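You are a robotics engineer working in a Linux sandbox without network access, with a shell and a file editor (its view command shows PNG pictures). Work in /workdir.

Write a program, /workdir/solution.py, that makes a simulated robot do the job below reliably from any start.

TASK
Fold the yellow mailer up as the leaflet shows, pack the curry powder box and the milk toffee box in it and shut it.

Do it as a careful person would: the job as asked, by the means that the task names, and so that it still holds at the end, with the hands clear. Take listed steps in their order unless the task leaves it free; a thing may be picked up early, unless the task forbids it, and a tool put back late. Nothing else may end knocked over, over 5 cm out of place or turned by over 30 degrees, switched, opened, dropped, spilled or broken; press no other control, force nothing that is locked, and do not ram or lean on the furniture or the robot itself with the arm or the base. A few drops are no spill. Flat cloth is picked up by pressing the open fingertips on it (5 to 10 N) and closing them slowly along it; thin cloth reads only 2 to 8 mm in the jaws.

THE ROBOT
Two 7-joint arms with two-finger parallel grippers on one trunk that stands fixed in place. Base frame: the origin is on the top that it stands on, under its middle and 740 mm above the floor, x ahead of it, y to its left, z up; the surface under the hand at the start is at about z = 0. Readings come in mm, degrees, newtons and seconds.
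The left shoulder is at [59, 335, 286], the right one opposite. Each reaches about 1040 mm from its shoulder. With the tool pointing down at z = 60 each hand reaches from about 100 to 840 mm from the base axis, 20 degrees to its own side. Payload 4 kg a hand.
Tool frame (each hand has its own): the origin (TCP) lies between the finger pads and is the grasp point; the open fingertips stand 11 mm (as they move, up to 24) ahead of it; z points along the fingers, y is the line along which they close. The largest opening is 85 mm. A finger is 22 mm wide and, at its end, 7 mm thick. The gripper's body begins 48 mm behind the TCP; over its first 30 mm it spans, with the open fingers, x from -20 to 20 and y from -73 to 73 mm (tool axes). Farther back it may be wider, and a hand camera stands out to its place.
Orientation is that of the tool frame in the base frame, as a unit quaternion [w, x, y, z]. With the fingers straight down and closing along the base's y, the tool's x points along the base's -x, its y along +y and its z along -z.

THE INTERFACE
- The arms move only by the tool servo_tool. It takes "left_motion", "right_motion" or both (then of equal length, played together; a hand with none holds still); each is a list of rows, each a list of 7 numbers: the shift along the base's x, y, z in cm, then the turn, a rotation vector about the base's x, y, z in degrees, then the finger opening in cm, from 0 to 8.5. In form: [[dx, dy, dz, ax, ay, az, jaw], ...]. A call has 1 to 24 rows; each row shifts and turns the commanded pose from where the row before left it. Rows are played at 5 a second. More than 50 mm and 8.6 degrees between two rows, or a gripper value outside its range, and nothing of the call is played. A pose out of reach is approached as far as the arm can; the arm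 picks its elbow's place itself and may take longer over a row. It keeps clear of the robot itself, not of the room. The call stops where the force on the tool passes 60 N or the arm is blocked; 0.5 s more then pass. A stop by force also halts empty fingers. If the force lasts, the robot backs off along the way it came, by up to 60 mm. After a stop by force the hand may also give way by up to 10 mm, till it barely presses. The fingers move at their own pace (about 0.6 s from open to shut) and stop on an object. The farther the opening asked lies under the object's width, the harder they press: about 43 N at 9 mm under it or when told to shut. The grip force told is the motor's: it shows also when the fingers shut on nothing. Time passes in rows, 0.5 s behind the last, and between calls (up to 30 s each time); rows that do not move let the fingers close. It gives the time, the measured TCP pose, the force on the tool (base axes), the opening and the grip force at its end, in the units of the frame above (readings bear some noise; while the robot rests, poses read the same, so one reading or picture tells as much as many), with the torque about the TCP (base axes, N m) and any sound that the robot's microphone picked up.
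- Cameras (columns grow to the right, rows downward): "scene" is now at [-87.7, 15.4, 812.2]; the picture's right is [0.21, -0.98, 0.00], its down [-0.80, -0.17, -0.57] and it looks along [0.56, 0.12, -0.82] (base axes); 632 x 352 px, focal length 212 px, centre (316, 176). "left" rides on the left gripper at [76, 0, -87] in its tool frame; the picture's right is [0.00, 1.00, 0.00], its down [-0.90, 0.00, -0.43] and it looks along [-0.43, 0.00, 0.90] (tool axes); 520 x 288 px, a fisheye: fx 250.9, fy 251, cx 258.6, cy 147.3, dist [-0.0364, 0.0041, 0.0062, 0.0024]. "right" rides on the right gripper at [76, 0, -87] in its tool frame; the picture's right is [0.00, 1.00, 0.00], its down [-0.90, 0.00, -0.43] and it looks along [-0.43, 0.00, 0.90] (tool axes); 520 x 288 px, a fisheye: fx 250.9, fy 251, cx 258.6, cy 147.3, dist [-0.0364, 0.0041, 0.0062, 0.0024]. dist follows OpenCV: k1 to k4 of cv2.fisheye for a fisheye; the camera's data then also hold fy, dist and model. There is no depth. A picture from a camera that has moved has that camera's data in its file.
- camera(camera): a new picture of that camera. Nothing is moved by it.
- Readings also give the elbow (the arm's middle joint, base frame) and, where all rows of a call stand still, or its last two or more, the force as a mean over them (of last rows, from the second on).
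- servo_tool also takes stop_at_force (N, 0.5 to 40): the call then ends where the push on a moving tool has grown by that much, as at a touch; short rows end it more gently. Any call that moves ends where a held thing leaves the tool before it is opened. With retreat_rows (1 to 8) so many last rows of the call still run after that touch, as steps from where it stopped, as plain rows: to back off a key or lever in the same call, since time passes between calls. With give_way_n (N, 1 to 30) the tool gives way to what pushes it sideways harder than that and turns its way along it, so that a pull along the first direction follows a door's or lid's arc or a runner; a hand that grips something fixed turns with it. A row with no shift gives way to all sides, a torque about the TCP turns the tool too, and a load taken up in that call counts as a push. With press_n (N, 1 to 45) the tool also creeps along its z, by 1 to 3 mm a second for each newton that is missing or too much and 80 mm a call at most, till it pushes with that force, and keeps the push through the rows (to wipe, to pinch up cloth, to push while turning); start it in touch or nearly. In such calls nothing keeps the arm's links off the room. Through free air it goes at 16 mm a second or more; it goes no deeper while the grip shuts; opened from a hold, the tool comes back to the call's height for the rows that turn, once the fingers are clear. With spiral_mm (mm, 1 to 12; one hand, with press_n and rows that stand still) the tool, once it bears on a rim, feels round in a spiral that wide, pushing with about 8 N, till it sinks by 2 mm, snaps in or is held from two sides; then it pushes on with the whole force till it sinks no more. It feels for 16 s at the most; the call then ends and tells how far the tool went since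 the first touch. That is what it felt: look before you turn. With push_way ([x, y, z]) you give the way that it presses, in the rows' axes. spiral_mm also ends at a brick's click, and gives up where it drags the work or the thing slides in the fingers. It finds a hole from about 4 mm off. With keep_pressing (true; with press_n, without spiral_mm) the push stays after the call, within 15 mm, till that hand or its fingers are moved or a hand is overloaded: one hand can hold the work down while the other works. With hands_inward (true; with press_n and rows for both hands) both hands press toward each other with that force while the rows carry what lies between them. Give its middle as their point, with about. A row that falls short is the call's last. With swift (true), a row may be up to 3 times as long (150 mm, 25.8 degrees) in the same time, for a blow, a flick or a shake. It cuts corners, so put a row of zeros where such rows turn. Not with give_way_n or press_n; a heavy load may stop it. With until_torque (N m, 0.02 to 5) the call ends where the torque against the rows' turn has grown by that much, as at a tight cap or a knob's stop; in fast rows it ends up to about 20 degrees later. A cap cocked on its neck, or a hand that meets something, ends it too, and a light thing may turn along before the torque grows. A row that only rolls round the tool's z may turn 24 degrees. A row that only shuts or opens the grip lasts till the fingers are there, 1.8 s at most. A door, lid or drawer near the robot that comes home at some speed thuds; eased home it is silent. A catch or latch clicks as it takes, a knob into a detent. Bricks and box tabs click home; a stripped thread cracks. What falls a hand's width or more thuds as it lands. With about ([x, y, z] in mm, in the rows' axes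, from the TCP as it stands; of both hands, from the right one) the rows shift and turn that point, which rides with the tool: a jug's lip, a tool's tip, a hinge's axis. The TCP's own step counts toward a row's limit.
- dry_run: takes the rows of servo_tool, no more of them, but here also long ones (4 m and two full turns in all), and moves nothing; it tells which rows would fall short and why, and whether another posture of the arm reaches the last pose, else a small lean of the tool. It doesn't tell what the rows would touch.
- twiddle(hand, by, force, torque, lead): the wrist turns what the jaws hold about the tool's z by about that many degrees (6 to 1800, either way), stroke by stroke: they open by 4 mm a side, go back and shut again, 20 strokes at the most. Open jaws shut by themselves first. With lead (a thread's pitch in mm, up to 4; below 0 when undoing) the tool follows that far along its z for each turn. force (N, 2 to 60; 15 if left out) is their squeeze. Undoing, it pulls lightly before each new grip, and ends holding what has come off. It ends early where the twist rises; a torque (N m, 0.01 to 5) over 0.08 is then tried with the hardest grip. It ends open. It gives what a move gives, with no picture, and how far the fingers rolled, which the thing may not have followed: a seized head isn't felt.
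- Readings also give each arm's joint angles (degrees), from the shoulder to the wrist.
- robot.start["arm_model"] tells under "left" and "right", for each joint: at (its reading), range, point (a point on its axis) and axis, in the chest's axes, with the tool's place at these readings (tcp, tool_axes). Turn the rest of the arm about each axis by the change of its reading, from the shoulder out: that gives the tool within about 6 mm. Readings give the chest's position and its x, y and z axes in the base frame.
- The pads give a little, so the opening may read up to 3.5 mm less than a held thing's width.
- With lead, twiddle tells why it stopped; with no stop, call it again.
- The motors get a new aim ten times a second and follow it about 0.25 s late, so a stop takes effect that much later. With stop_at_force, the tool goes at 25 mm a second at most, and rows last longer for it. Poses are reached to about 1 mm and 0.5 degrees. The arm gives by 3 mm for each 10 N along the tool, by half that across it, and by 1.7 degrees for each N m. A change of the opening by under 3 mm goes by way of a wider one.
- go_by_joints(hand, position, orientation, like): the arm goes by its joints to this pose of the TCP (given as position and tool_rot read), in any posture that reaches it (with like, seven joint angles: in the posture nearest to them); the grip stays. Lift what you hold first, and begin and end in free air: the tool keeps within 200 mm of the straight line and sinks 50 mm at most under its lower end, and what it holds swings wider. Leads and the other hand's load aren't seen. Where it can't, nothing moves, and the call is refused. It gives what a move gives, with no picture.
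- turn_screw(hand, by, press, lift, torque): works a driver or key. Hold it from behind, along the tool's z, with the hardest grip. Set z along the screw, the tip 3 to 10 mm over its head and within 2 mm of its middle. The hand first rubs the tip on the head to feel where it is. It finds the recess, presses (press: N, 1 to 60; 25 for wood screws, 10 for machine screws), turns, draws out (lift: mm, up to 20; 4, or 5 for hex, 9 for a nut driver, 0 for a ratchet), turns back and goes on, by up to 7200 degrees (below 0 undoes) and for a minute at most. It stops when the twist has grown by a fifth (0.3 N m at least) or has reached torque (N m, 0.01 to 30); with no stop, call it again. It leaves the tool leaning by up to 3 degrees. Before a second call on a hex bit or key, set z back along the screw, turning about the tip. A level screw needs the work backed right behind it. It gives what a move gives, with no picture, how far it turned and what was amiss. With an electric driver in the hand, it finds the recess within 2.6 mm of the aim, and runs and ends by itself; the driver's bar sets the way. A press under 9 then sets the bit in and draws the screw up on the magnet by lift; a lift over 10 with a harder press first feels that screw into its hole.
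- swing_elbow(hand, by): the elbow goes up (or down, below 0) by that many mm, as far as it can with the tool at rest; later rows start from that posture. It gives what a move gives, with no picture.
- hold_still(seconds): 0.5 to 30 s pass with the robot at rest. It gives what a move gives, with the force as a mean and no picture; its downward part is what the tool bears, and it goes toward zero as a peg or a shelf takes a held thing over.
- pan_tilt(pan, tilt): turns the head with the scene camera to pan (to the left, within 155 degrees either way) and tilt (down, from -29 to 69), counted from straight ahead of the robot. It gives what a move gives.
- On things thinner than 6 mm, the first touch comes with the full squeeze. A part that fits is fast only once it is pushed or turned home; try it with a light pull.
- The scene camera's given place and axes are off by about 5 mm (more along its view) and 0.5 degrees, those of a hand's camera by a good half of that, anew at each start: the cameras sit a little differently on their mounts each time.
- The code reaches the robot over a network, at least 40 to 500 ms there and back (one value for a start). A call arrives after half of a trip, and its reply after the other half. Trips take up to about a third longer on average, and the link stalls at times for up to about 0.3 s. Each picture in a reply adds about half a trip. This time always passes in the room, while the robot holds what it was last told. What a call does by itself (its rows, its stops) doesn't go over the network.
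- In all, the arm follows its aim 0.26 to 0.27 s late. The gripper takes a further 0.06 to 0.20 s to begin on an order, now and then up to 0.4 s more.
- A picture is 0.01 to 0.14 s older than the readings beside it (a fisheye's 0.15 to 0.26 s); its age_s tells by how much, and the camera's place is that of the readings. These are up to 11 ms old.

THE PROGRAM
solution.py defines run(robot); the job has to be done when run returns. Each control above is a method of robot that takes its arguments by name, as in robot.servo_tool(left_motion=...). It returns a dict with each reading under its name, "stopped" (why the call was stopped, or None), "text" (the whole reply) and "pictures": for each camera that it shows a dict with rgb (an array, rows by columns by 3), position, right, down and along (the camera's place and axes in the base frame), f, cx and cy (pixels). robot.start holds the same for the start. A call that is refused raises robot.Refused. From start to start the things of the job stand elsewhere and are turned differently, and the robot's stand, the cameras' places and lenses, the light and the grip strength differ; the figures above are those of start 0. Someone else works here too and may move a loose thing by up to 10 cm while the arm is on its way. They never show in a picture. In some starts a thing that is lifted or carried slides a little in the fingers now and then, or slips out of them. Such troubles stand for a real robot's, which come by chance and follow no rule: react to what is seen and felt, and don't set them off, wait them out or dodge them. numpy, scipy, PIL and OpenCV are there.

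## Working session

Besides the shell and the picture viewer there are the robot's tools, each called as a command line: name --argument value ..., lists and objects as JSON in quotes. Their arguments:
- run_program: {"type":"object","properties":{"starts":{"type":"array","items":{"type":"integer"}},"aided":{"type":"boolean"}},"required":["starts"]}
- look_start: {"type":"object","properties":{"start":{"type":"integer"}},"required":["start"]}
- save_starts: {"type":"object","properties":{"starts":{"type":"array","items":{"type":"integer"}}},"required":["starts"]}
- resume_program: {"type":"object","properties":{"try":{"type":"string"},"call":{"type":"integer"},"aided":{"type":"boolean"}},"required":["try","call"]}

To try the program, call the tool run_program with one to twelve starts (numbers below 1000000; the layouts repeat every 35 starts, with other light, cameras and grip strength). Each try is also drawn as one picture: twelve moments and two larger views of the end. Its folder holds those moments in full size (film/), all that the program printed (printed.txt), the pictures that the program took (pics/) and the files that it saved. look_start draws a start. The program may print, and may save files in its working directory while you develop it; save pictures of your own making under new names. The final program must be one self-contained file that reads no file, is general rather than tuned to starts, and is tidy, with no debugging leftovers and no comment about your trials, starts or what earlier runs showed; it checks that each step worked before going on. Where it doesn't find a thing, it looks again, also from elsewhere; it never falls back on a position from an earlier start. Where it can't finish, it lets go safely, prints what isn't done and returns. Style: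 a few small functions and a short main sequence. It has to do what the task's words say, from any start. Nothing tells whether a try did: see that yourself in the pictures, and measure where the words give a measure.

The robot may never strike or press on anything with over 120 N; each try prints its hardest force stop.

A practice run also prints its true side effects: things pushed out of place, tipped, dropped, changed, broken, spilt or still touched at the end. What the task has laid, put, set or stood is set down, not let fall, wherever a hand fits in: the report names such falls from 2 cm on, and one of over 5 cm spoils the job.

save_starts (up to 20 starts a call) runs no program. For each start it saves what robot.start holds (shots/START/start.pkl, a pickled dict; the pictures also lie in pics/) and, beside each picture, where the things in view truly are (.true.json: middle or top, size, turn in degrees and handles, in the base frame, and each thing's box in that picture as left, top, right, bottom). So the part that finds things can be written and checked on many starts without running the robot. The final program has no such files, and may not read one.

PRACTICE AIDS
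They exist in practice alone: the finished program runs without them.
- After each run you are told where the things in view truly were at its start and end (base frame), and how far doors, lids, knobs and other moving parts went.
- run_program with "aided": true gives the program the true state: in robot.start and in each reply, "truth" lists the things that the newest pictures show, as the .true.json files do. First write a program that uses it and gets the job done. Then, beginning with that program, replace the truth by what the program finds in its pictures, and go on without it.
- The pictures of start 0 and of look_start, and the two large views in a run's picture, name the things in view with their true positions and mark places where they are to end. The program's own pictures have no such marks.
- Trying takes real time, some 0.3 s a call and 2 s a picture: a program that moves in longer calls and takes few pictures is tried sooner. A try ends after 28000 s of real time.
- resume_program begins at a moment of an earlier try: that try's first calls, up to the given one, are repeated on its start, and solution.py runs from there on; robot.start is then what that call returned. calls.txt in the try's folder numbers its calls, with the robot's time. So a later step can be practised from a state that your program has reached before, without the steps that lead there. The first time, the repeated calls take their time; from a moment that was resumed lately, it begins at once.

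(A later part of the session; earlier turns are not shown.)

```bash
cd /workdir; cat src/p3_see.py
```

```text
# ---------------------------------------------------------------- seeing the mailer
# A state is the mailer's place followed by the angles of its creases.

NAMES = list(PANELS)
SLOT = {name: 3 + i for i, name in enumerate(CREASES)}
CAMERAS = ('scene', *HANDS)
GOOD_SHARE = 0.68  # of the rim is found where the fit is right
REACHES = (14, 10, 7, 4, 3)  # how far from the model's rim the true one is looked for, round by round
MOUNT_DOUBT = np.repeat(vec(6, 0.6, 3.5, 0.35, 3.5, 0.35), 3)  # shift and turn of each camera on its mount
RIM, RIM_OUT = (np.concatenate([RIMS[name][i] for name in NAMES]) for i in (0, 1))
OWNER = np.concatenate([np.full(len(RIMS[name][0]), i) for i, name in enumerate(NAMES)])
FIRST = np.flatnonzero(np.diff(OWNER)) + 1
FOLD_RANGE = {'front': (0, 96), 'back': (0, 96), 'lid': (-12, 96), 'tuck': (-6, 96), 'front ear': (-48, 108),
              'back ear': (-30, 108), 'wing': (-24, 108), 'outer': (0, 90), 'top': (0, 90), 'inner': (0, 96)}
USUAL = [dict(zip((('outer', s), ('top', s), ('inner', s)), angles))
         for s in SIDES for angles in ((0, 0, 0), (42, 0, 18), (51, 30, 75), (60, 60, 25))]
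USUAL += [{('outer', s): 90, ('top', s): 88, ('inner', s): 92, ('front ear', s): 90, ('back ear', s): 90} for s in SIDES]
USUAL += [dict(zip(('back', 'lid', 'tuck'), angles))
          for angles in ((0, 0, 0), (0, 8, 0), (34, 16, 0), (77, 14, 0), (85, 50, 43), (90, 90, 88))]


def lineage(name):
    return [] if name is None else [name] + lineage(PANELS[name][0])


def panel_map():
    """Which panel each square mm of the flat blank belongs to."""
    owner = np.full((600, 600), -1, np.int16)
    for i, name in enumerate(NAMES):
        cv2.fillPoly(owner, [np.rint(vec(*PANELS[name][3])[:, ::-1] + 300).astype(np.int32)], i)
    return owner


PANEL_MAP = panel_map()
CARRIES = np.array([[crease in lineage(name) for crease in CREASES] for name in NAMES])
JOINED = np.array([[PANELS[a][0] == b or PANELS[b][0] == a for b in NAMES] + [False] for a in NAMES])


def panel_at(points):
    return PANEL_MAP[tuple(np.moveaxis(np.rint(points[..., :2] + 300).clip(0, 599).astype(int), -1, 0))]


CUT = ~JOINED[OWNER, panel_at(RIM + 1.6 * RIM_OUT)]


def frames_of(state):
    frames = panel_frames(dict(zip(CREASES, state[3:])), state)
    return (np.array([frames[name][i] for name in NAMES]) for i in (0, 1))


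def mounted(picture, mounts):
    """The picture with its camera's place put right."""
    shift, tilt = mounts.reshape(3, 2, 3)[CAMERAS.index(picture['camera'])]
    axes = picture['given'][1:]
    right, down, along = turn(tilt).T @ axes
    return dict(picture, position=picture['given'][0] + shift @ axes, right=right, down=down, along=along)


def with_robot(picture, balls):
    """The picture with a map of what speaks against card at each pixel; nothing does where the robot may hide it."""
    posts = [(x, y, z, radius) for x, y, radius, top in POSTS for z in range(30, min(top, 400), 40)]
    balls = np.r_[balls, posts]
    toward = balls[:, :3] - picture['position']
    size = (balls[:, 3] + 3) / norm(toward)
    across = unit(np.cross(toward, picture['right'] + 0.1))
    rings = heading(np.arange(0, 360, 30)) @ np.stack([across, unit(np.cross(toward, across))], 1)
    rings = project(picture, picture['position'] + unit(toward)[:, None] + rings * np.tan(np.arcsin(size.clip(0, 0.9)))[:, None, None])
    hidden = np.isnan(picture['yellow']).astype(np.uint8)
    for ring in rings[(size < 0.9) & (unit(toward) @ picture['along'] > 0.2)]:
        cv2.fillConvexPoly(hidden, np.rint(ring).astype(np.int32), 1)
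    against = np.clip((YELLOW - np.nan_to_num(picture['yellow'])) / 0.08, -1, 1)
    return dict(picture, hidden=hidden, against=np.where(hidden, against.clip(max=0), against).astype(np.float32),
                open_chroma=np.where(hidden & (against > 0), np.nan, picture['chroma']))


def card_depth(eye, points, R, shift):
    """How far behind each point the first card is that the line of sight meets; negative where the card hides it."""
    start, way = np.einsum('pji,pj->pi', R, eye - shift)[:, None], unit(points - eye) @ R
    distance = -start[..., 2] / (way[..., 2] + 1e-9)
    hit = (panel_at(start + distance[..., None] * way) == np.arange(len(R))[:, None]) & (distance > 0)
    return np.where(hit, distance, np.inf).min(0) - norm(points - eye)


def visible_rim(picture, R, shift):
    """The rim points at which the picture should show the yellow end, and the way out across the line of sight."""
    eye = picture['position']
    own_eye = np.einsum('pji,pj->pi', R, eye - shift)[OWNER]
    face = np.sign(own_eye[:, 2:]) * Z
    sight = unit(own_eye - RIM)
    out = unit(np.cross(np.cross(face, RIM_OUT), sight))
    points, out = (np.einsum('nij,nj->ni', R[OWNER], v) for v in (RIM + face, out))
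    points += shift[OWNER]
    inside, outside = card_depth(eye, np.r_[points - 2 * out, points + 4 * out], R, shift).reshape(2, -1)
    against_room, dark_strip = np.isinf(outside) & (np.abs(sight[:, 2]) > 0.08), CUT & (dot(sight, RIM_OUT) > 0.3)
    shown = (np.minimum(inside, outside) > -5) & (against_room | dark_strip)
    return np.flatnonzero(shown), points[shown], out[shown]


def find_edges(picture, points, out, reach):
    """Where, within reach of each point, the yellow ends: how far out, and how sharply; NaN if that can't be seen."""
    pixel = norm(points - picture['position']) / picture['f']
    count = int(2 * max(2, reach / np.median(pixel))) + 3
    steps = np.arange(-count, count + 1) / 2
    start = project(picture, points)
    pixels = start[:, None] + steps[:, None] * (project(picture, points + out * pixel[:, None]) - start)[:, None]
    chroma, against = sample(picture['open_chroma'], pixels), sample(picture['against'], pixels, 0)
    drop = (chroma[:, :-4] - chroma[:, 4:]) * (against[:, :-4] < 0.5)
    best = np.nan_to_num(drop[:, 1:-1] * (1 - 0.5 * (steps[3:-3] / steps[-3]) ** 2)).argmax(1) + 1
    before, peak, after = (drop[np.arange(len(best)), best + i] for i in (-1, 0, 1))
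    offset = steps[2:-2][best] + np.clip((after - before) / (4 * np.maximum(1e-3, 2 * peak - before - after)), -0.5, 0.5)
    sharpness = peak / (np.abs(chroma[np.arange(len(best)), best]) + 15)
    return offset * pixel, np.where(np.isnan(chroma[:, count - 3:count + 4].sum(1) + offset), np.nan, sharpness)


def misfit(pictures, state):
    """How badly a state fits: the area of card wrongly placed, less a reward for rims that are found."""
    R, shift = frames_of(state)
    outlines = np.einsum('nij,nj->ni', R[OWNER], RIM) + shift[OWNER]
    total = 0
    for picture in pictures:
        cover = np.zeros(picture['hidden'].shape, np.uint8)
        for outline in np.split(np.rint(project(picture, outlines).clip(-2000, 2000)).astype(np.int32), FIRST):
            cv2.fillPoly(cover, [outline], 1)
        total += cv2.mean(picture['against'], cover)[0] * cv2.countNonZero(cover) * picture['weight']
        if picture['camera'] != 'scene':
            _, points, out = visible_rim(picture, R, shift)
            offset, sharpness = find_edges(picture, points, out, 3)
            cells = project(picture, points + np.nan_to_num(offset)[:, None] * out) // 6 @ (1, 1000)
            total -= 200 * np.nansum(sharpness[np.unique(cells, return_index=True)[1]].clip(0.08, 0.28) - 0.18)
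    return total


def rim_equations(picture, state, reach):
    """For the rim points in view: their panels, how far off they are, how sharp, and how the unknowns would move them."""
    R, shift = frames_of(state)
    index, points, out = visible_rim(picture, R, shift)
    offset, sharpness = find_edges(picture, points, out, reach)
    hinges = np.einsum('pij,pj->pi', R[1:], [(*PANELS[name][1], 0) for name in CREASES]) + shift[1:]
    axes = np.einsum('pij,pj->pi', R[1:], [np.cross(PANELS[name][2], Z) for name in CREASES])
    moment = np.radians(np.cross(points, out))
    turning = moment @ np.r_[[Z], axes].T - out @ np.radians(np.cross(np.r_[[Z], axes], np.r_[shift[:1], hinges])).T
    turning[:, 1:] *= CARRIES[OWNER[index]]
    mounts = np.zeros((len(index), 3, 6))
    mounts[:, CAMERAS.index(picture['camera'])] = -np.c_[
        out @ picture['given'][1:].T, np.radians(np.cross(points - picture['position'], out)) @ picture['given'][1:].T]
    doubt = np.hypot(norm(points - picture['position']) / picture['f'], np.where(CUT[index], 1, 2))
    seen = ~np.isnan(sharpness)
    return [part[seen] for part in (OWNER[index], offset, sharpness, doubt, np.c_[out[:, :2], turning, mounts.reshape(-1, 18)])]


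def settled(state):
    """Which creases can't move any more, being part of a locked side."""
    folds = dict(zip(CREASES, state[3:]))
    return np.array([name[0] in ('front ear', 'back ear', 'outer', 'top', 'inner') and locked(folds, name[1]) for name in CREASES])


def refold(pictures, state, expected, creases):
    """Try these creases in their usual poses and at all angles, alone or with the next panel keeping its direction."""
    def cost(state):
        return misfit(pictures, state) + np.abs(state - expected)[3:].clip(max=30).sum() * 10

    def changed(change):
        return np.r_[state[:3], [change.get(name, angle) for name, angle in zip(CREASES, state[3:])]]

    state = min([state] + [changed(usual) for usual in USUAL if set(list(usual)[:3]) & set(creases)], key=cost)
    for name in creases:
        if settled(state)[CREASES.index(name)]:
            continue
        low, high = FOLD_RANGE[name if name in FOLD_RANGE else name[0]]
        follower = 'lid' if name == 'back' else ('inner', name[1]) if name[0] == 'outer' else None
        changes = [{name: angle} for angle in range(low, high + 1, 6)]
        if follower:
            changes += [{name: angle, follower: state[SLOT[follower]] + state[SLOT[name]] - angle}
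                        for angle in state[SLOT[name]] + vec(-24, -16, -8, 8, 16, 24) if low <= angle <= high]
        state = min([state] + [changed(change) for change in changes], key=cost)
    return state


def search(pictures, state, radius):
    """The state moved to the place, within radius, where the card covers the most yellow."""
    card = card_points(dict(zip(CREASES, state[3:])))[::3]
    low = GROUND[:, :, None] + CELL * np.arange(int(card[:, 2].max() / CELL) + 2)[:, None] * Z
    against = sum(sample(p['against'], project(p, low.reshape(len(low), -1, 3)), 0) for p in pictures).reshape(low.shape[:3])
    spots = GROUND[::2, ::2][(norm(GROUND[::2, ::2, :2] - state[:2]) < radius) & (against[::2, ::2].min(-1) < -0.5)]
    options = [state[:3]]
    for yaw in range(0, 360, 10) if len(spots) else ():
        cost = lookup(against.clip(-1, 1), spots[:, None] + placed((0, 0, yaw), card)).sum(-1)
        options.append(np.r_[spots[cost.argmin(), :2], state[2] + wrap(yaw - state[2])])

    def cost(place):
        return misfit(pictures, np.r_[place, state[3:]])

    def descend(place):
        for step in (12, 12, 6, 6, 3):
            for way in np.diag((1, 1, 0.4)) * step:
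                place = min((place, place + way, place - way), key=cost)
        return place

    return np.r_[min(map(descend, sorted(options, key=cost)[:3]), key=cost), state[3:]]


def view_cost(folds, eyes):
    """How badly cameras at these points would see the mailer: panels edge-on, or an open lid from behind."""
    cost = 0
    for name, (R, shift) in panel_frames(folds).items():
        facing = unit(eyes - R @ AREAS[name].mean(0) - shift) @ R[:, 2]
        cost += 300 * np.maximum(0, 0.2 - np.abs(facing))
        if name == 'lid' and folds['back'] + folds['lid'] < 125:
            cost += 200 * (facing < 0)
    return cost


class Eyes:
    """Fits the mailer's state to pictures, and learns on the way how the cameras sit on their mounts."""

    def __init__(self):
        self.mounts, self.certainty = np.zeros(18), np.diag(MOUNT_DOUBT ** -2)
        self.tried = set()  # the hands whose cameras have seen the mailer from several sides

    def refine(self, pictures, state, play, reaches):
        """Gauss-Newton on the rims, with the creases taken to be within play of where they are said to be."""
        prior, n = np.r_[state, self.mounts], len(state)
        guess, trust = prior.copy(), np.zeros((n + 18, n + 18))
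        trust[:n, :n], trust[n:, n:] = np.diag(np.r_[20, 20, 10, np.where(settled(state), 0.1, play)] ** -2), self.certainty
        for reach in reaches:
            rows = [rim_equations(mounted(picture, guess[n:]), guess[:n], reach) for picture in pictures]
            panel, offset, sharpness, doubt, slopes = (np.concatenate(part) for part in zip(*rows))
            change = np.zeros(n + 18)
            for _ in range(4):
                off = (offset - slopes @ change) / np.hypot(0.6 * doubt, reach / 4)
                weight = np.clip(sharpness / 0.12 - 1, 0, 1) / (1 + off ** 2) ** 2 / (doubt ** 2 + reach ** 2 / 8)
                information = trust + slopes.T * weight @ slopes
                change = np.linalg.solve(information, slopes.T @ (weight * offset) + trust @ (prior - guess))
            guess += change
        found = (sharpness > 0.16) & (np.abs(off) < 1.5)
        sharp = np.concatenate([np.full(len(row[0]), picture['camera'] != 'scene') for row, picture in zip(rows, pictures)])
        return Fit(guess[:n], guess[n:], np.linalg.inv(information),
                   *(np.bincount(panel[kind & sharp], minlength=len(NAMES)) for kind in (~found, found)))

    def fit(self, pictures, expected):
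        """A thorough fit, which also finds creases that are far from what was expected."""
        fit = self.refine(pictures, expected, 6, REACHES)
        for _ in range(3):
            doubtful = [name for name, own, missed, found in zip(CREASES, CARRIES.T, fit.missed[1:], fit.found[1:])
                        if missed > 0.3 * found + 2 or found < 4 or fit.missed[own].sum() > 0.3 * fit.found[own].sum() + 2]
            better = refold([mounted(picture, fit.mounts) for picture in pictures], fit.state, expected, doubtful)
            if np.array_equal(better, fit.state):
                break
            fit = self.refine(pictures, better, 6, (8, 5, 3, 3))
        return fit

    def find(self, pictures, expected, thorough):
        """The best fit; the mailer is searched for if it isn't seen where it was expected."""
        def fit_from(place):
            state = np.r_[place[:3], expected[3:]]
            return self.fit(pictures, state) if thorough else self.refine(pictures, state, 4, REACHES)

        near = self.refine(pictures, expected, 3, REACHES)
        fit = fit_from(near.state if near.share() > 0.5 else expected)
        if fit.share() < GOOD_SHARE:
            other = fit_from(search([mounted(picture, self.mounts) for picture in pictures], expected, 250))
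            fit = other if other.share() > fit.share() + 0.05 + abs(other.state[2] - expected[2]) / 900 else fit
        return fit

    def learn(self, fit):
        self.mounts = fit.mounts
        self.certainty = np.linalg.inv(fit.spread[-18:, -18:] + np.diag(MOUNT_DOUBT / 30) ** 2)


class Fit(namedtuple('Fit', 'state mounts spread missed found')):
    """A fitted state; missed and found count, by panel, the rim points that the hands' cameras should show."""

    def share(self):
        return self.found.sum() / (self.found.sum() + self.missed.sum() + 10)


# ---------------------------------------------------------------- seeing the goods

BORDER = 8  # a good's top is a pale label in a border of its own colour


def label_pattern(good, points):
    """Weights for points in a good's frame that add up to 1 on its border and to -1 on its label."""
    depth = np.minimum(good.length / 2 - np.abs(points[..., 0]), good.width / 2 - np.abs(points[..., 1]))
    border, label = (depth > 1) & (depth < BORDER), depth >= BORDER
    return (border / border.sum() - label / label.sum()).astype(np.float32)


def locate_good(good, picture, near, radius):
    """How well the picture shows a good within radius of near, by colour and by brightness, and its place."""
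    tint = np.clip((picture['red'] - good.tint[0]) / (good.tint[1] - good.tint[0]), 0, 1)
    cues = np.dstack([np.nan_to_num(tint), -np.log(np.nan_to_num(picture['bright'], nan=200) + 20)])

    def grid(size, step):
        return np.stack(np.meshgrid(*[np.arange(-(size // step), size // step + 1) * float(step)] * 2), -1)

    def seen(points):
        return sample(cues, project(picture, np.concatenate([points, np.full_like(points[..., :1], good.height)], -1)), 0)

    def score(contrasts):
        return np.sqrt(np.clip(contrasts, 0, (1, 0.6)).prod(-1))

    area, patch = near[:2] + grid(radius, 3), grid(54, 3)
    top = seen(area)
    scores = np.array([score(cv2.filter2D(top, -1, label_pattern(good, spun(patch, -yaw)))) for yaw in range(0, 180, 10)])
    yaw, *spot = np.unravel_index(scores.argmax(), scores.shape)
    place, patch = np.r_[area[tuple(spot)], 10 * yaw], grid(48, 1.5).reshape(-1, 2)
    weights = label_pattern(good, patch)
    for step in (3, 2, 1, 1, 0.5):
        places = place + step * np.array([(0, 0, 0), *NEIGHBOURS])
        scores = score(weights @ seen(places[:, None, :2] + spun(patch, places[:, 2:])))
        place = places[scores.argmax()]
    return scores.max(), place
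```

```bash
cd /workdir; cat src/p4_hand.py src/p5_plan.py
```

```text
# ---------------------------------------------------------------- moving a hand

# The margin wanted, the height to carry a good under, and the room to leave to the posts, which the robot also checks.
ROUTE_TRIES = ((20, 150, 10), (25, 330, 10), (35, 330, 10), (22, None, 10), (50, None, 10), (24, 330, -15), (65, None, -15))


def room_slack(room, centres, berth, from_posts=4):
    """The room that an arm's balls have left to the things about and to the table."""
    free = np.minimum(lookup(room.from_things, centres) - berth, lookup(room.from_posts, centres) - from_posts) - RADII
    return np.minimum(free[..., :-1].min(-1), (centres[..., 2:, 2] - RADII[2:]).min(-1) + 5)


def clearance(room, hand, poses):
    """The balls of an arm in these base frame poses, the room left to its joints and to things, and its twist."""
    centres, slack, twist = arm_balls(hand, poses)
    for wrist in room.unreached[hand]:
        slack = np.minimum(slack, norm(centres[..., ON_HAND - 1, :] - wrist) - 30)
    return centres, np.minimum(slack, room_slack(room, centres, 4 + ELBOW_DRIFT)), twist


def find_route(hand, joints, ends, slacks, margin):
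    """Four postures that lead from joints, at the first of two poses, to the other, and by how much that is too tight."""
    goal = posture(hand, ends[1:])[0]
    steps = np.sin(np.linspace(0, np.pi / 2, 16))[:, None] ** 2
    jaws = np.repeat(ends[[0, 1, 1], 6], len(steps))[:, None]

    def judge(vias):
        knots = np.insert(vias, (0, 2), (joints, goal), axis=1)
        legs = np.diff(knots, axis=1)
        way = (knots[:, :3, None] + legs[:, :, None] * steps).reshape(len(vias), -1, 7)
        centres = balls_on(hand, *limbs(hand, way), jaws)
        tips, slack = centres[..., :2, :].mean(-2), slacks(centres)
        wanted = np.minimum(*[slack[:, :1, i, None] + norm(tips - tips[0, i]) / 4 for i in (0, -1)]).clip(max=margin)
        length = 6 * np.abs(legs).max(-1).sum(-1) + norm(np.diff(tips, axis=1)).sum(-1) / 2
        return knots, (np.maximum(0, wanted - slack) ** 2).sum((0, 2)), length, (wanted.clip(max=0) - slack).max((0, 2))

    lifted = np.repeat(ends[None], 7, 0)
    lifted[..., 2] = np.maximum(lifted[..., 2], vec(0, 45, 110, 170, 240, 310, 380)[:, None])
    lifted = posture(hand, lifted.reshape(-1, 7)).reshape(-1, 2, 7)
    lifted = (joints, goal) + wrap(lifted - (joints, goal))
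    vias = np.concatenate([lifted + t * (lifted[:, ::-1] - lifted) for t in (0, 0.15, 0.33)])
    random = np.random.default_rng(margin)
    for spread in (1, 1, 0.7, 0.5, 0.3, 1, 0.6, 0.3, 0.2, 0):
        knots, tight, length, shortfall = judge(vias.clip(*JOINT_RANGE))
        order = np.argsort(tight + length)[:6]
        if tight[order[0]] < 60:
            break
        noise = random.normal(size=(90, 2, 7)) * vec(14, 12, 0, 16, 10, 10, 25) * spread
        noise[..., 5] -= noise[..., 1] + noise[..., 3]
        vias = np.r_[knots[order, 1:3], np.tile(knots[order, 1:3], (15, 1, 1)) + noise]
    return knots[order[0]], shortfall[order[0]]


def rows_through(path, step):
    """Poses along the path no farther apart than step, each with an opening and the index of the pose that it leads to."""
    rows = []
    for index, (a, b) in enumerate(zip(path, path[1:])):
        d = b - a
        shift = norm(d[:3]) + abs(tip_ahead(b[6]) - tip_ahead(a[6]))
        count = int(max(shift / step, (norm(d[3:5]) + abs(d[5])) / min(8, step))) + 1
        rows += [(a + d * i / count, b[6], index) for i in range(1, count + 1)]
    return rows


class Hand:
    """One arm. Poses and forces go in and out in the mailer's frame."""

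    def __init__(self, job, name):
        self.job, self.name = job, name
        self.jaw = min(85, self.read('opening'))
        self.aim = self.measured()
        self.busy = False  # it holds the mailer
        self.pin_force = 0  # and presses it down so hard
        self.loaded = False  # it carries a good

    @property
    def other(self):
        return self.job.hands[OTHER[self.name]]

    def read(self, what):
        return np.array(self.job.reading[f'{self.name}_{what}'], float)

    def measured(self):
        w, *axis = self.read('tool_rot')
        return pose_of(self.read('position'), Rotation.from_quat([*axis, w]).as_matrix(), self.jaw)

    def pose(self):
        return placed(inverse(self.job.place), self.measured())

    def force(self):
        return placed((0, 0, -self.job.place[2]), self.read('ft_force'))

    def balls(self):
        tcp, R = tcp_of(self.measured())
        wrist = tcp - WRIST_TO_TCP * R[:, 2]
        return np.c_[balls_on(self.name, self.read('elbow'), wrist, R.T, self.read('opening')), RADII]

    def target(self):
        """The pose that the hand was last told; a free hand is simply taken to be there."""
        if norm(self.force()) < 2.5:
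            self.aim = self.measured()
        return placed(inverse(self.job.place), self.aim)

    def move(self, *poses, step=40, **options):
        """Go through the poses in rows of at most step. Tells whether a touch that was asked for ended the move."""
        path = placed(self.job.place, np.array([self.target(), *poses]))
        path[1:, 5] += 360 * np.round((path[0, 5] - path[1, 5]) / 360)
        rows, overloads = rows_through(path, step), 0
        while rows:
            self.job.reading = reading = self.job.robot.servo_tool(**self.motion(rows[:24]), **options)
            stopped = reading['stopped'] or ''
            short = re.search(r'row (\d+): ([^;]*); short by ([\d.]+) mm and ([\d.]+)', reading['text'])
            last = short or re.search(r'row (\d+)', stopped)
            done = int(last[1]) if last else min(24, len(rows))
            reached, self.jaw, _ = rows[done - 1]
            self.aim = self.measured() if stopped or short or options else reached
            if short and max(float(short[3]), float(short[4])) > 5:
                raise self.give_up(reached, short[2])
            if overloads < 2 and self.other.pin_again(stopped):
                done, overloads = max(0, done - 2), overloads + 1
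            elif stopped and 'left the tool' not in stopped:
                if 'stop_at_force' in options:
                    return True
                raise Trouble(f'the {self.name} arm was {stopped}')
            rows = rows[done:]
            if rows and (stopped or short or options):
                rest = path[rows[0][2] + 1:]
                rest[:, 5] += 360 * np.round((self.aim[5] - rows[0][0][5]) / 360)
                path = np.r_[[self.aim], rest]
                rows = rows_through(path, step)
        return False

    def give_up(self, pose, why):
        """Note a base frame pose that the arm can't get to, so that later plans avoid it."""
        self.job.room.unreached[self.name].append(arm_balls(self.name, pose)[0][ON_HAND - 1])
        return Trouble(f'the {self.name} hand fell short: {why}')

    def motion(self, rows):
        frames = [tcp_of(pose) for pose in (self.aim, *(row[0] for row in rows))]
        return {f'{self.name}_motion': [
            np.r_[(q - p) / 10, Rotation.from_matrix(S @ R.T).as_rotvec(degrees=True), row[1] / 10].tolist()
            for (p, R), (q, S), row in zip(frames, frames[1:], rows)]}

    def shift(self, by, **options):
        return self.move(self.target() + np.r_[by, 0, 0, 0, 0], **options)

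    def grip(self, jaw, rows=3, **options):
        """Change the opening with the hand standing still."""
        tcp, R = tcp_of(self.target())
        self.move(*[pose_of(tcp, R, jaw)] * rows, **options)

    def check_grip(self, what):
        if self.read('opening') < 2:
            raise Trouble(f'the fingers missed {what}')

    def touch(self, depth, force=3):
        return self.shift(-depth * Z, step=5, stop_at_force=force)

    def press(self, force, jaw=None, rows=5, **options):
        self.grip(self.jaw if jaw is None else jaw, rows, press_n=force, push_way=DOWN, **options)

    def pin(self, force):
        """Press down and stay so while the other hand works."""
        self.press(force, keep_pressing=True)
        self.busy, self.pin_force = True, force

    def pin_again(self, stopped):
        """Take up the pressing anew if it is this hand's overload that has stopped a move."""
        if self.pin_force and f'({self.name} hand)' in stopped:
            self.pin(self.pin_force)
            return True
        return False

    def travel(self, goal):
        if not self.other.busy:
            self.other.park()
        self.go(placed(self.job.place, goal))

    def go(self, goal):
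        if not self.try_to_go(goal):
            raise self.give_up(goal, 'there is no free way')

    def try_to_go(self, goal):
        """Go to a base frame pose through free air, round the card, the other arm and the things in the room."""
        for margin, ceiling, from_posts in ROUTE_TRIES:
            postures, shortfall = find_route(self.name, self.read('joint angles'), np.array([self.measured(), goal]),
                                             self.route_slacks(ceiling, from_posts), margin)
            try:
                if shortfall < 8:
                    self.follow(postures, goal)
                    return True
            except self.job.robot.Refused:
                continue
        return False

    def route_slacks(self, ceiling, from_posts):
        """What tells the room left on a route. With a ceiling, a good is carried under it and over bare table."""
        room, folds, other = self.job.room, self.job.folds, self.other.balls()
        swayed = [card_balls({**folds, 'back': folds['back'] + sway}, LID) for sway in (-7, 7) if folds['back'] > 20]
        card = cKDTree(placed(self.job.place, np.concatenate([card_balls(folds), *swayed])[:, :3]))
        radii = np.r_[RADII[:2] + (35 if self.loaded else 6), RADII[2:]]

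        def slacks(centres):
            tips = centres[..., :2, :].mean(-2)
            from_card = card.query(centres[..., :ON_HAND, :], distance_upper_bound=130)[0] - radii[:ON_HAND]
            kinds = [room_slack(room, centres, 25, from_posts), tips[..., 2] - 35, from_card.min(-1).clip(max=99),
                     gap(centres[..., :-1, :], radii[:-1], other) - ARM_MARGIN]
            if self.loaded:
                kinds += [lookup(field, tips) - 55 for field in (room.from_things, room.from_posts)]
            if self.loaded and ceiling:
                kinds += [lookup(room.inside, tips) - 40, lookup(room.from_footprints, tips) - 30, ceiling - tips[..., 2]]
            return np.array(kinds)
        return slacks

    def follow(self, postures, goal):
        """Go through the postures in short swings. The fingers open or shut after the first leg."""
        for leg, (start, end) in enumerate(zip(postures, postures[1:])):
            if leg == 1 and abs(goal[6] - self.jaw) > 1:
                self.grip(goal[6], 1)
            count = int(np.ceil((np.abs(end - start) / (70, 30, 70, 50, 70, 70, 400)).max() - 0.03))
            for joints in np.linspace(start, end, count + 1)[1:None if leg < 2 else -1]:
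                _, wrist, axes = limbs(self.name, joints)
                self.swing(wrist + WRIST_TO_TCP * axes[2], axes.T, joints)
        self.swing(*tcp_of(goal), postures[-1])

    def swing(self, tcp, R, joints):
        for _ in range(2):
            self.job.reading = self.job.robot.go_by_joints(
                hand=self.name, position=tcp.tolist(), orientation=np.roll(Rotation.from_matrix(R).as_quat(), 1).tolist(),
                like=joints.tolist())
            self.aim, stopped = self.measured(), self.job.reading['stopped']
            if not stopped:
                return
            if not self.other.pin_again(stopped):
                break
        raise Trouble(f'the {self.name} arm was {stopped}')

    def park(self):
        """Go home; where the other hand is in the way, that goes first."""
        if norm(self.measured()[:3] - home(self.name)[:3]) > 20:
            try:
                self.go(home(self.name))
            except Trouble:
                self.other.go(home(self.other.name))
                self.go(home(self.name))

    def let_go(self):
        """Open the fingers if they hold something, and lift them clear."""
        if self.read('opening') > self.jaw + 1.5 or 2 < self.jaw < 22:
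            self.grip(min(85, self.read('opening') + 24))
        if self.busy or self.pose()[2] < 70:
            try:
                self.shift(6 * Z)
                self.shift(max(20, 85 - self.pose()[2]) * Z)
            except Trouble:
                above = self.measured() + 60 * UP
                self.swing(*tcp_of(above), self.read('joint angles').clip(*JOINT_RANGE))
        self.busy, self.pin_force, self.loaded = False, 0, False


# ---------------------------------------------------------------- where to work

PARKED = {hand: np.c_[arm_balls(hand, home(hand))[0], RADII] for hand in HANDS}
ARM_MARGIN = 22  # the robot keeps its arms this far apart
BASE_CORNERS = vec((80, 45, 0), (-80, 45, 0), (80, -45, 0), (-80, -45, 0))
GRID_STEP = vec(20, 20, 15)
GRID = vec(-40, -540, 0) + GRID_STEP * np.moveaxis(np.indices((36, 56, 24)), 0, -1)
NEIGHBOURS = [n for n in itertools.product((-1, 0, 1), repeat=3) if any(n)]
TOO_TIGHT, MOVE_COST = 3000, 120

Station = namedtuple('Station', 'cost place part worker')
Scene = namedtuple('Scene', 'hold strokes')


def shortage(slack):
    return 2 * np.maximum(0, 15 - slack) ** 2


def mirrored(poses, s):
    """Poses laid out for side +1, for side s."""
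    return np.array(poses, float) * (s, 1, 1, s, 1, s, 1) + (0, 0, 0, 0, 0, 90 * (1 - s), 0)


class Stroke:
    """The ways, each a row of poses and with its cost, in which a hand can do the same thing."""

    def __init__(self, ways, cost, avoid=None, presses=False):
        self.ways, self.presses = ways, presses
        self.keys = ways[:, np.unique(np.linspace(0, ways.shape[1] - 1, 6).round().astype(int))]
        self.cost = np.array(cost, float)
        if avoid is not None:
            hand = arm_balls('left', self.keys)[0][..., 2:ON_HAND, :]
            slack = np.array([gap(balls, SNUG_RADII, avoid) for balls in hand]).min(-1)
            self.cost += shortage(slack) / 2 + 20 * np.maximum(0, 5 - slack) ** 2

    def own_cost(self, room, hand, place):
        centres, slack, twist = clearance(room, hand, placed(place, self.keys))
        twist = np.unwrap(twist, period=360)
        if self.presses:
            slack = np.minimum(slack, lookup(room.inside, centres[..., :2, :]).min(-1) - 20)
        slack = np.minimum(slack, 2 * (165 - np.abs(twist)))
        return self.cost + (shortage(slack) + np.maximum(0, np.abs(twist) - 125) ** 2 / 4).max(-1), centres

    def best(self, room, hand, place, others):
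        """The way that keeps clear best: its cost, its cost without the other arm, its poses, the arm's balls."""
        own, centres = self.own_cost(room, hand, place)
        few = np.argsort(own)[:50]
        cost = own[few] + shortage(gap(centres[few], RADII, others) - ARM_MARGIN).max(-1)
        i = few[cost.argmin()]
        return cost.min(), own[i], self.ways[i], np.concatenate([np.c_[c, RADII] for c in centres[i]])

    def reach_cost(self, hand, places):
        """A quick lower bound of the cost at many places."""
        wrists = self.keys[..., :3] - (WRIST_TO_TCP + tip_ahead(self.keys[..., 6:])) * tool_axes(self.keys)[2]
        wrists, few = np.unique(wrists.round(), axis=0, return_index=True)
        shoulder = np.c_[spun(SHOULDER[hand][:2] - places[:, :2], -places[:, 2]), np.full(len(places), 286)]
        reach = np.sqrt(dot(wrists, wrists)[..., None] + dot(shoulder, shoulder) - 2 * wrists @ shoulder.T)
        return shortage(np.minimum(reach - 252, 722 - reach)).max(1).min(0)


def backed(poses, by):
    """The poses drawn back along the fingers."""
    return poses - by * tool_axes(poses)[2] @ np.eye(3, 7)


def stroke(s, poses, turns=(0,), give=(0, 0), approach=0, **options):
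    """A stroke for side s, whose camera may be turned by turns and whose lean may differ by up to give.

    With approach, it begins so far back along the fingers."""
    steps = [np.arange(-g, g + 1, 10 if g > 15 else 5) for g in give]
    changes = np.array([(0, 0, 0, x, y, t, 0) for t in turns for x in steps[0] for y in steps[1]], float)
    size = norm(changes[:, 3:5] / (np.array(give) + 1))
    ways = mirrored(poses + changes[size <= 1, None], s)
    if approach:
        ways = np.concatenate([backed(ways[:, :1], approach), ways], 1)
    return Stroke(ways, 150 * size[size <= 1] ** 2, **options)


def arrange(room, scenes, worker, place, limit=np.inf):
    """The cost of doing these scenes at a place, and the poses chosen for their holds and strokes."""
    total, ways = 0, []
    for hold, strokes in scenes:
        others = PARKED[OTHER[worker]]
        chosen = [s.best(room, worker, place, others) for s in strokes]
        if hold and total + sum(c[1] for c in chosen) < limit:
            busy = np.concatenate([c[3] for c in chosen]) if chosen else PARKED[worker]
            _, cost, way, others = hold.best(room, OTHER[worker], place, busy)
            total, ways = total + cost, ways + [way]
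            if total < limit:
                chosen = [s.best(room, worker, place, others) for s in strokes]
        total, ways = total + sum(c[0] for c in chosen), ways + [c[2] for c in chosen]
        if total >= limit:
            break
    return total, ways


def card_slack(room, places, points):
    """How much room the card has at each of the places. Flat parts pass under the robot's posts."""
    slack = lookup(room.inside, placed(places[:, None], BASE_CORNERS)).min(-1)
    middle, (c, s) = places * (1, 1, 0), heading(places[:, 2]).T
    axes = np.array([np.c_[c, s, 0 * c], np.c_[-s, c, 0 * c], Z + 0 * middle])
    for point in points:
        for field in (room.from_things, room.from_posts) if point[2] > 6 else (room.from_footprints,):
            slack = np.minimum(slack, lookup(field, middle + np.tensordot(point, axes, 1)))
    return slack


def mover(folds, turning=False):
    """The hold by which the mailer is slid: a pinch of its front wall, or fingertips on the flat blank.

    Pressed on its large base the blank hardly turns; pressed on a small panel it does."""
    if folds['front'] > 50:
        return stroke(1, [at(0, -51.5, 30)], (0, 180), (20, 0))
    holds = [at(0, 10, 3, camera=camera, jaw=70) for camera in ANY_WAY]
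    holds += [at(x * s, y, 3, camera=camera, jaw=62) for x, y in ((185, 0), (93, 160)) for s in SIDES for camera in (0, 180)
              if turning]
    return Stroke(np.array(holds)[:, None], [1500 * turning * (hold[0] == 0) for hold in holds], presses=True)


def spread_costs(room, place, folds):
    """A grid of places, and what it costs to slide the mailer from place to each of them."""
    start = np.rint((place - GRID[0, 0, 0]) / GRID_STEP).astype(int) % GRID.shape[:3]
    places = GRID + place - GRID[tuple(start)]
    slack = np.full(GRID.shape[:3], -99.0)
    slack[1:-1, 1:-1] = card_slack(room, places[1:-1, 1:-1].reshape(-1, 3), card_rim(folds)).reshape(34, 54, 24)
    free = slack > min(0, slack[tuple(start)]) - 6
    holds = [mover(folds).ways[:, 0].mean(0) * (1, 1, 1, 0, 0, 0, 1) + at(0, 0, 0, camera=turned) for turned in (0, 180)]
    hand_slack = [clearance(room, hand, placed(places[free], hold))[1] for hand in HANDS for hold in holds]
    toll = np.full(slack.shape, np.inf)
    toll[free] = 1 + (shortage(slack[free] - 5) + shortage(np.max(hand_slack, 0))) / 100
    cost, old = np.full(slack.shape, np.inf), None
    cost[tuple(start)] = 0
    while not np.array_equal(cost, old):
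        old = cost
        for n in NEIGHBOURS:
            cost = np.minimum(cost, np.roll(cost, n, (0, 1, 2)) + toll * norm(n * vec(7, 7, 12)))
    return places, cost


def find_path(room, start, goal, folds):
    """The places through which to slide the mailer."""
    places, cost = spread_costs(room, goal, folds)
    off = norm(places[..., :2] - start[:2]) + 2 * np.abs(wrap(places[..., 2] - start[2]))
    nodes = [np.unravel_index(np.argmin(cost + 50 * off), cost.shape)]
    while cost[nodes[-1]] > 0:
        around = [tuple(np.add(nodes[-1], n) % cost.shape) for n in NEIGHBOURS]
        nodes.append(min(around, key=cost.__getitem__))
    path = np.array([start, *(places[node] for node in nodes[1:]), goal][:max(2, len(nodes))])
    path[:, 2] = np.degrees(np.unwrap(np.radians(path[:, 2])))
    return path


def find_station(room, place, folds, layouts, hands, failed_at):
    """The cheapest place to slide the mailer to, part to work on and hand to do it."""
    def dislike(places):
        return 200 * sum((norm(places[..., :2] - p[:2]) < 50) & (np.abs(wrap(places[..., 2] - p[2])) < 25) for p in failed_at)

    best = Station(TOO_TIGHT, None, None, None)
    for (part, (scenes, swept)), worker in itertools.product(layouts.items(), hands):
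        cost = dislike(place) + shortage(card_slack(room, place[None], swept)[0])
        cost += arrange(room, scenes, worker, place, best.cost)[0]
        if cost < best.cost:
            best = Station(cost, place, part, worker)
    covered = folds['back'] + folds['lid'] > 115  # the lid keeps a hand from taking the front wall
    if best.cost < MOVE_COST + 50 or covered and best.place is not None:
        return best
    if covered:
        raise Trouble('there is no room for the hands')
    places, travel = spread_costs(room, place, folds)
    places, travel = places[travel < np.inf], travel[travel < np.inf]
    travel += MOVE_COST + dislike(places)
    bounds = {}
    for part, (scenes, swept) in layouts.items():
        standing = travel + shortage(card_slack(room, places, swept))
        for worker in hands:
            jobs = [(s, worker) for scene in scenes for s in scene.strokes]
            jobs += [(scene.hold, OTHER[worker]) for scene in scenes if scene.hold]
            bounds[part, worker] = standing, standing + sum(s.reach_cost(hand, places) for s, hand in jobs)
    off = (places - place) / GRID_STEP
    wanted = (np.rint(off[:, :2]) % 2 == 0).all(-1)
    for _ in range(3):
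        queue = [(bound[i], standing[i], i, key) for key, (standing, bound) in bounds.items()
                 for i in np.flatnonzero(wanted & (bound < best.cost))]
        for bound, standing, i, (part, worker) in sorted(queue, key=lambda item: item[0]):
            if bound < best.cost:
                cost = standing + arrange(room, layouts[part][0], worker, places[i], best.cost - standing)[0]
                if cost < best.cost:
                    best = Station(cost, places[i], part, worker)
        if best.place is None:
            raise Trouble('there is no place on the table with room for the hands')
        wanted = (norm(places[:, :2] - best.place[:2]) < 30) & (np.abs(wrap(places[:, 2] - best.place[2])) < 20)
        bounds = {(best.part, best.worker): bounds[best.part, best.worker]}
    return best
```

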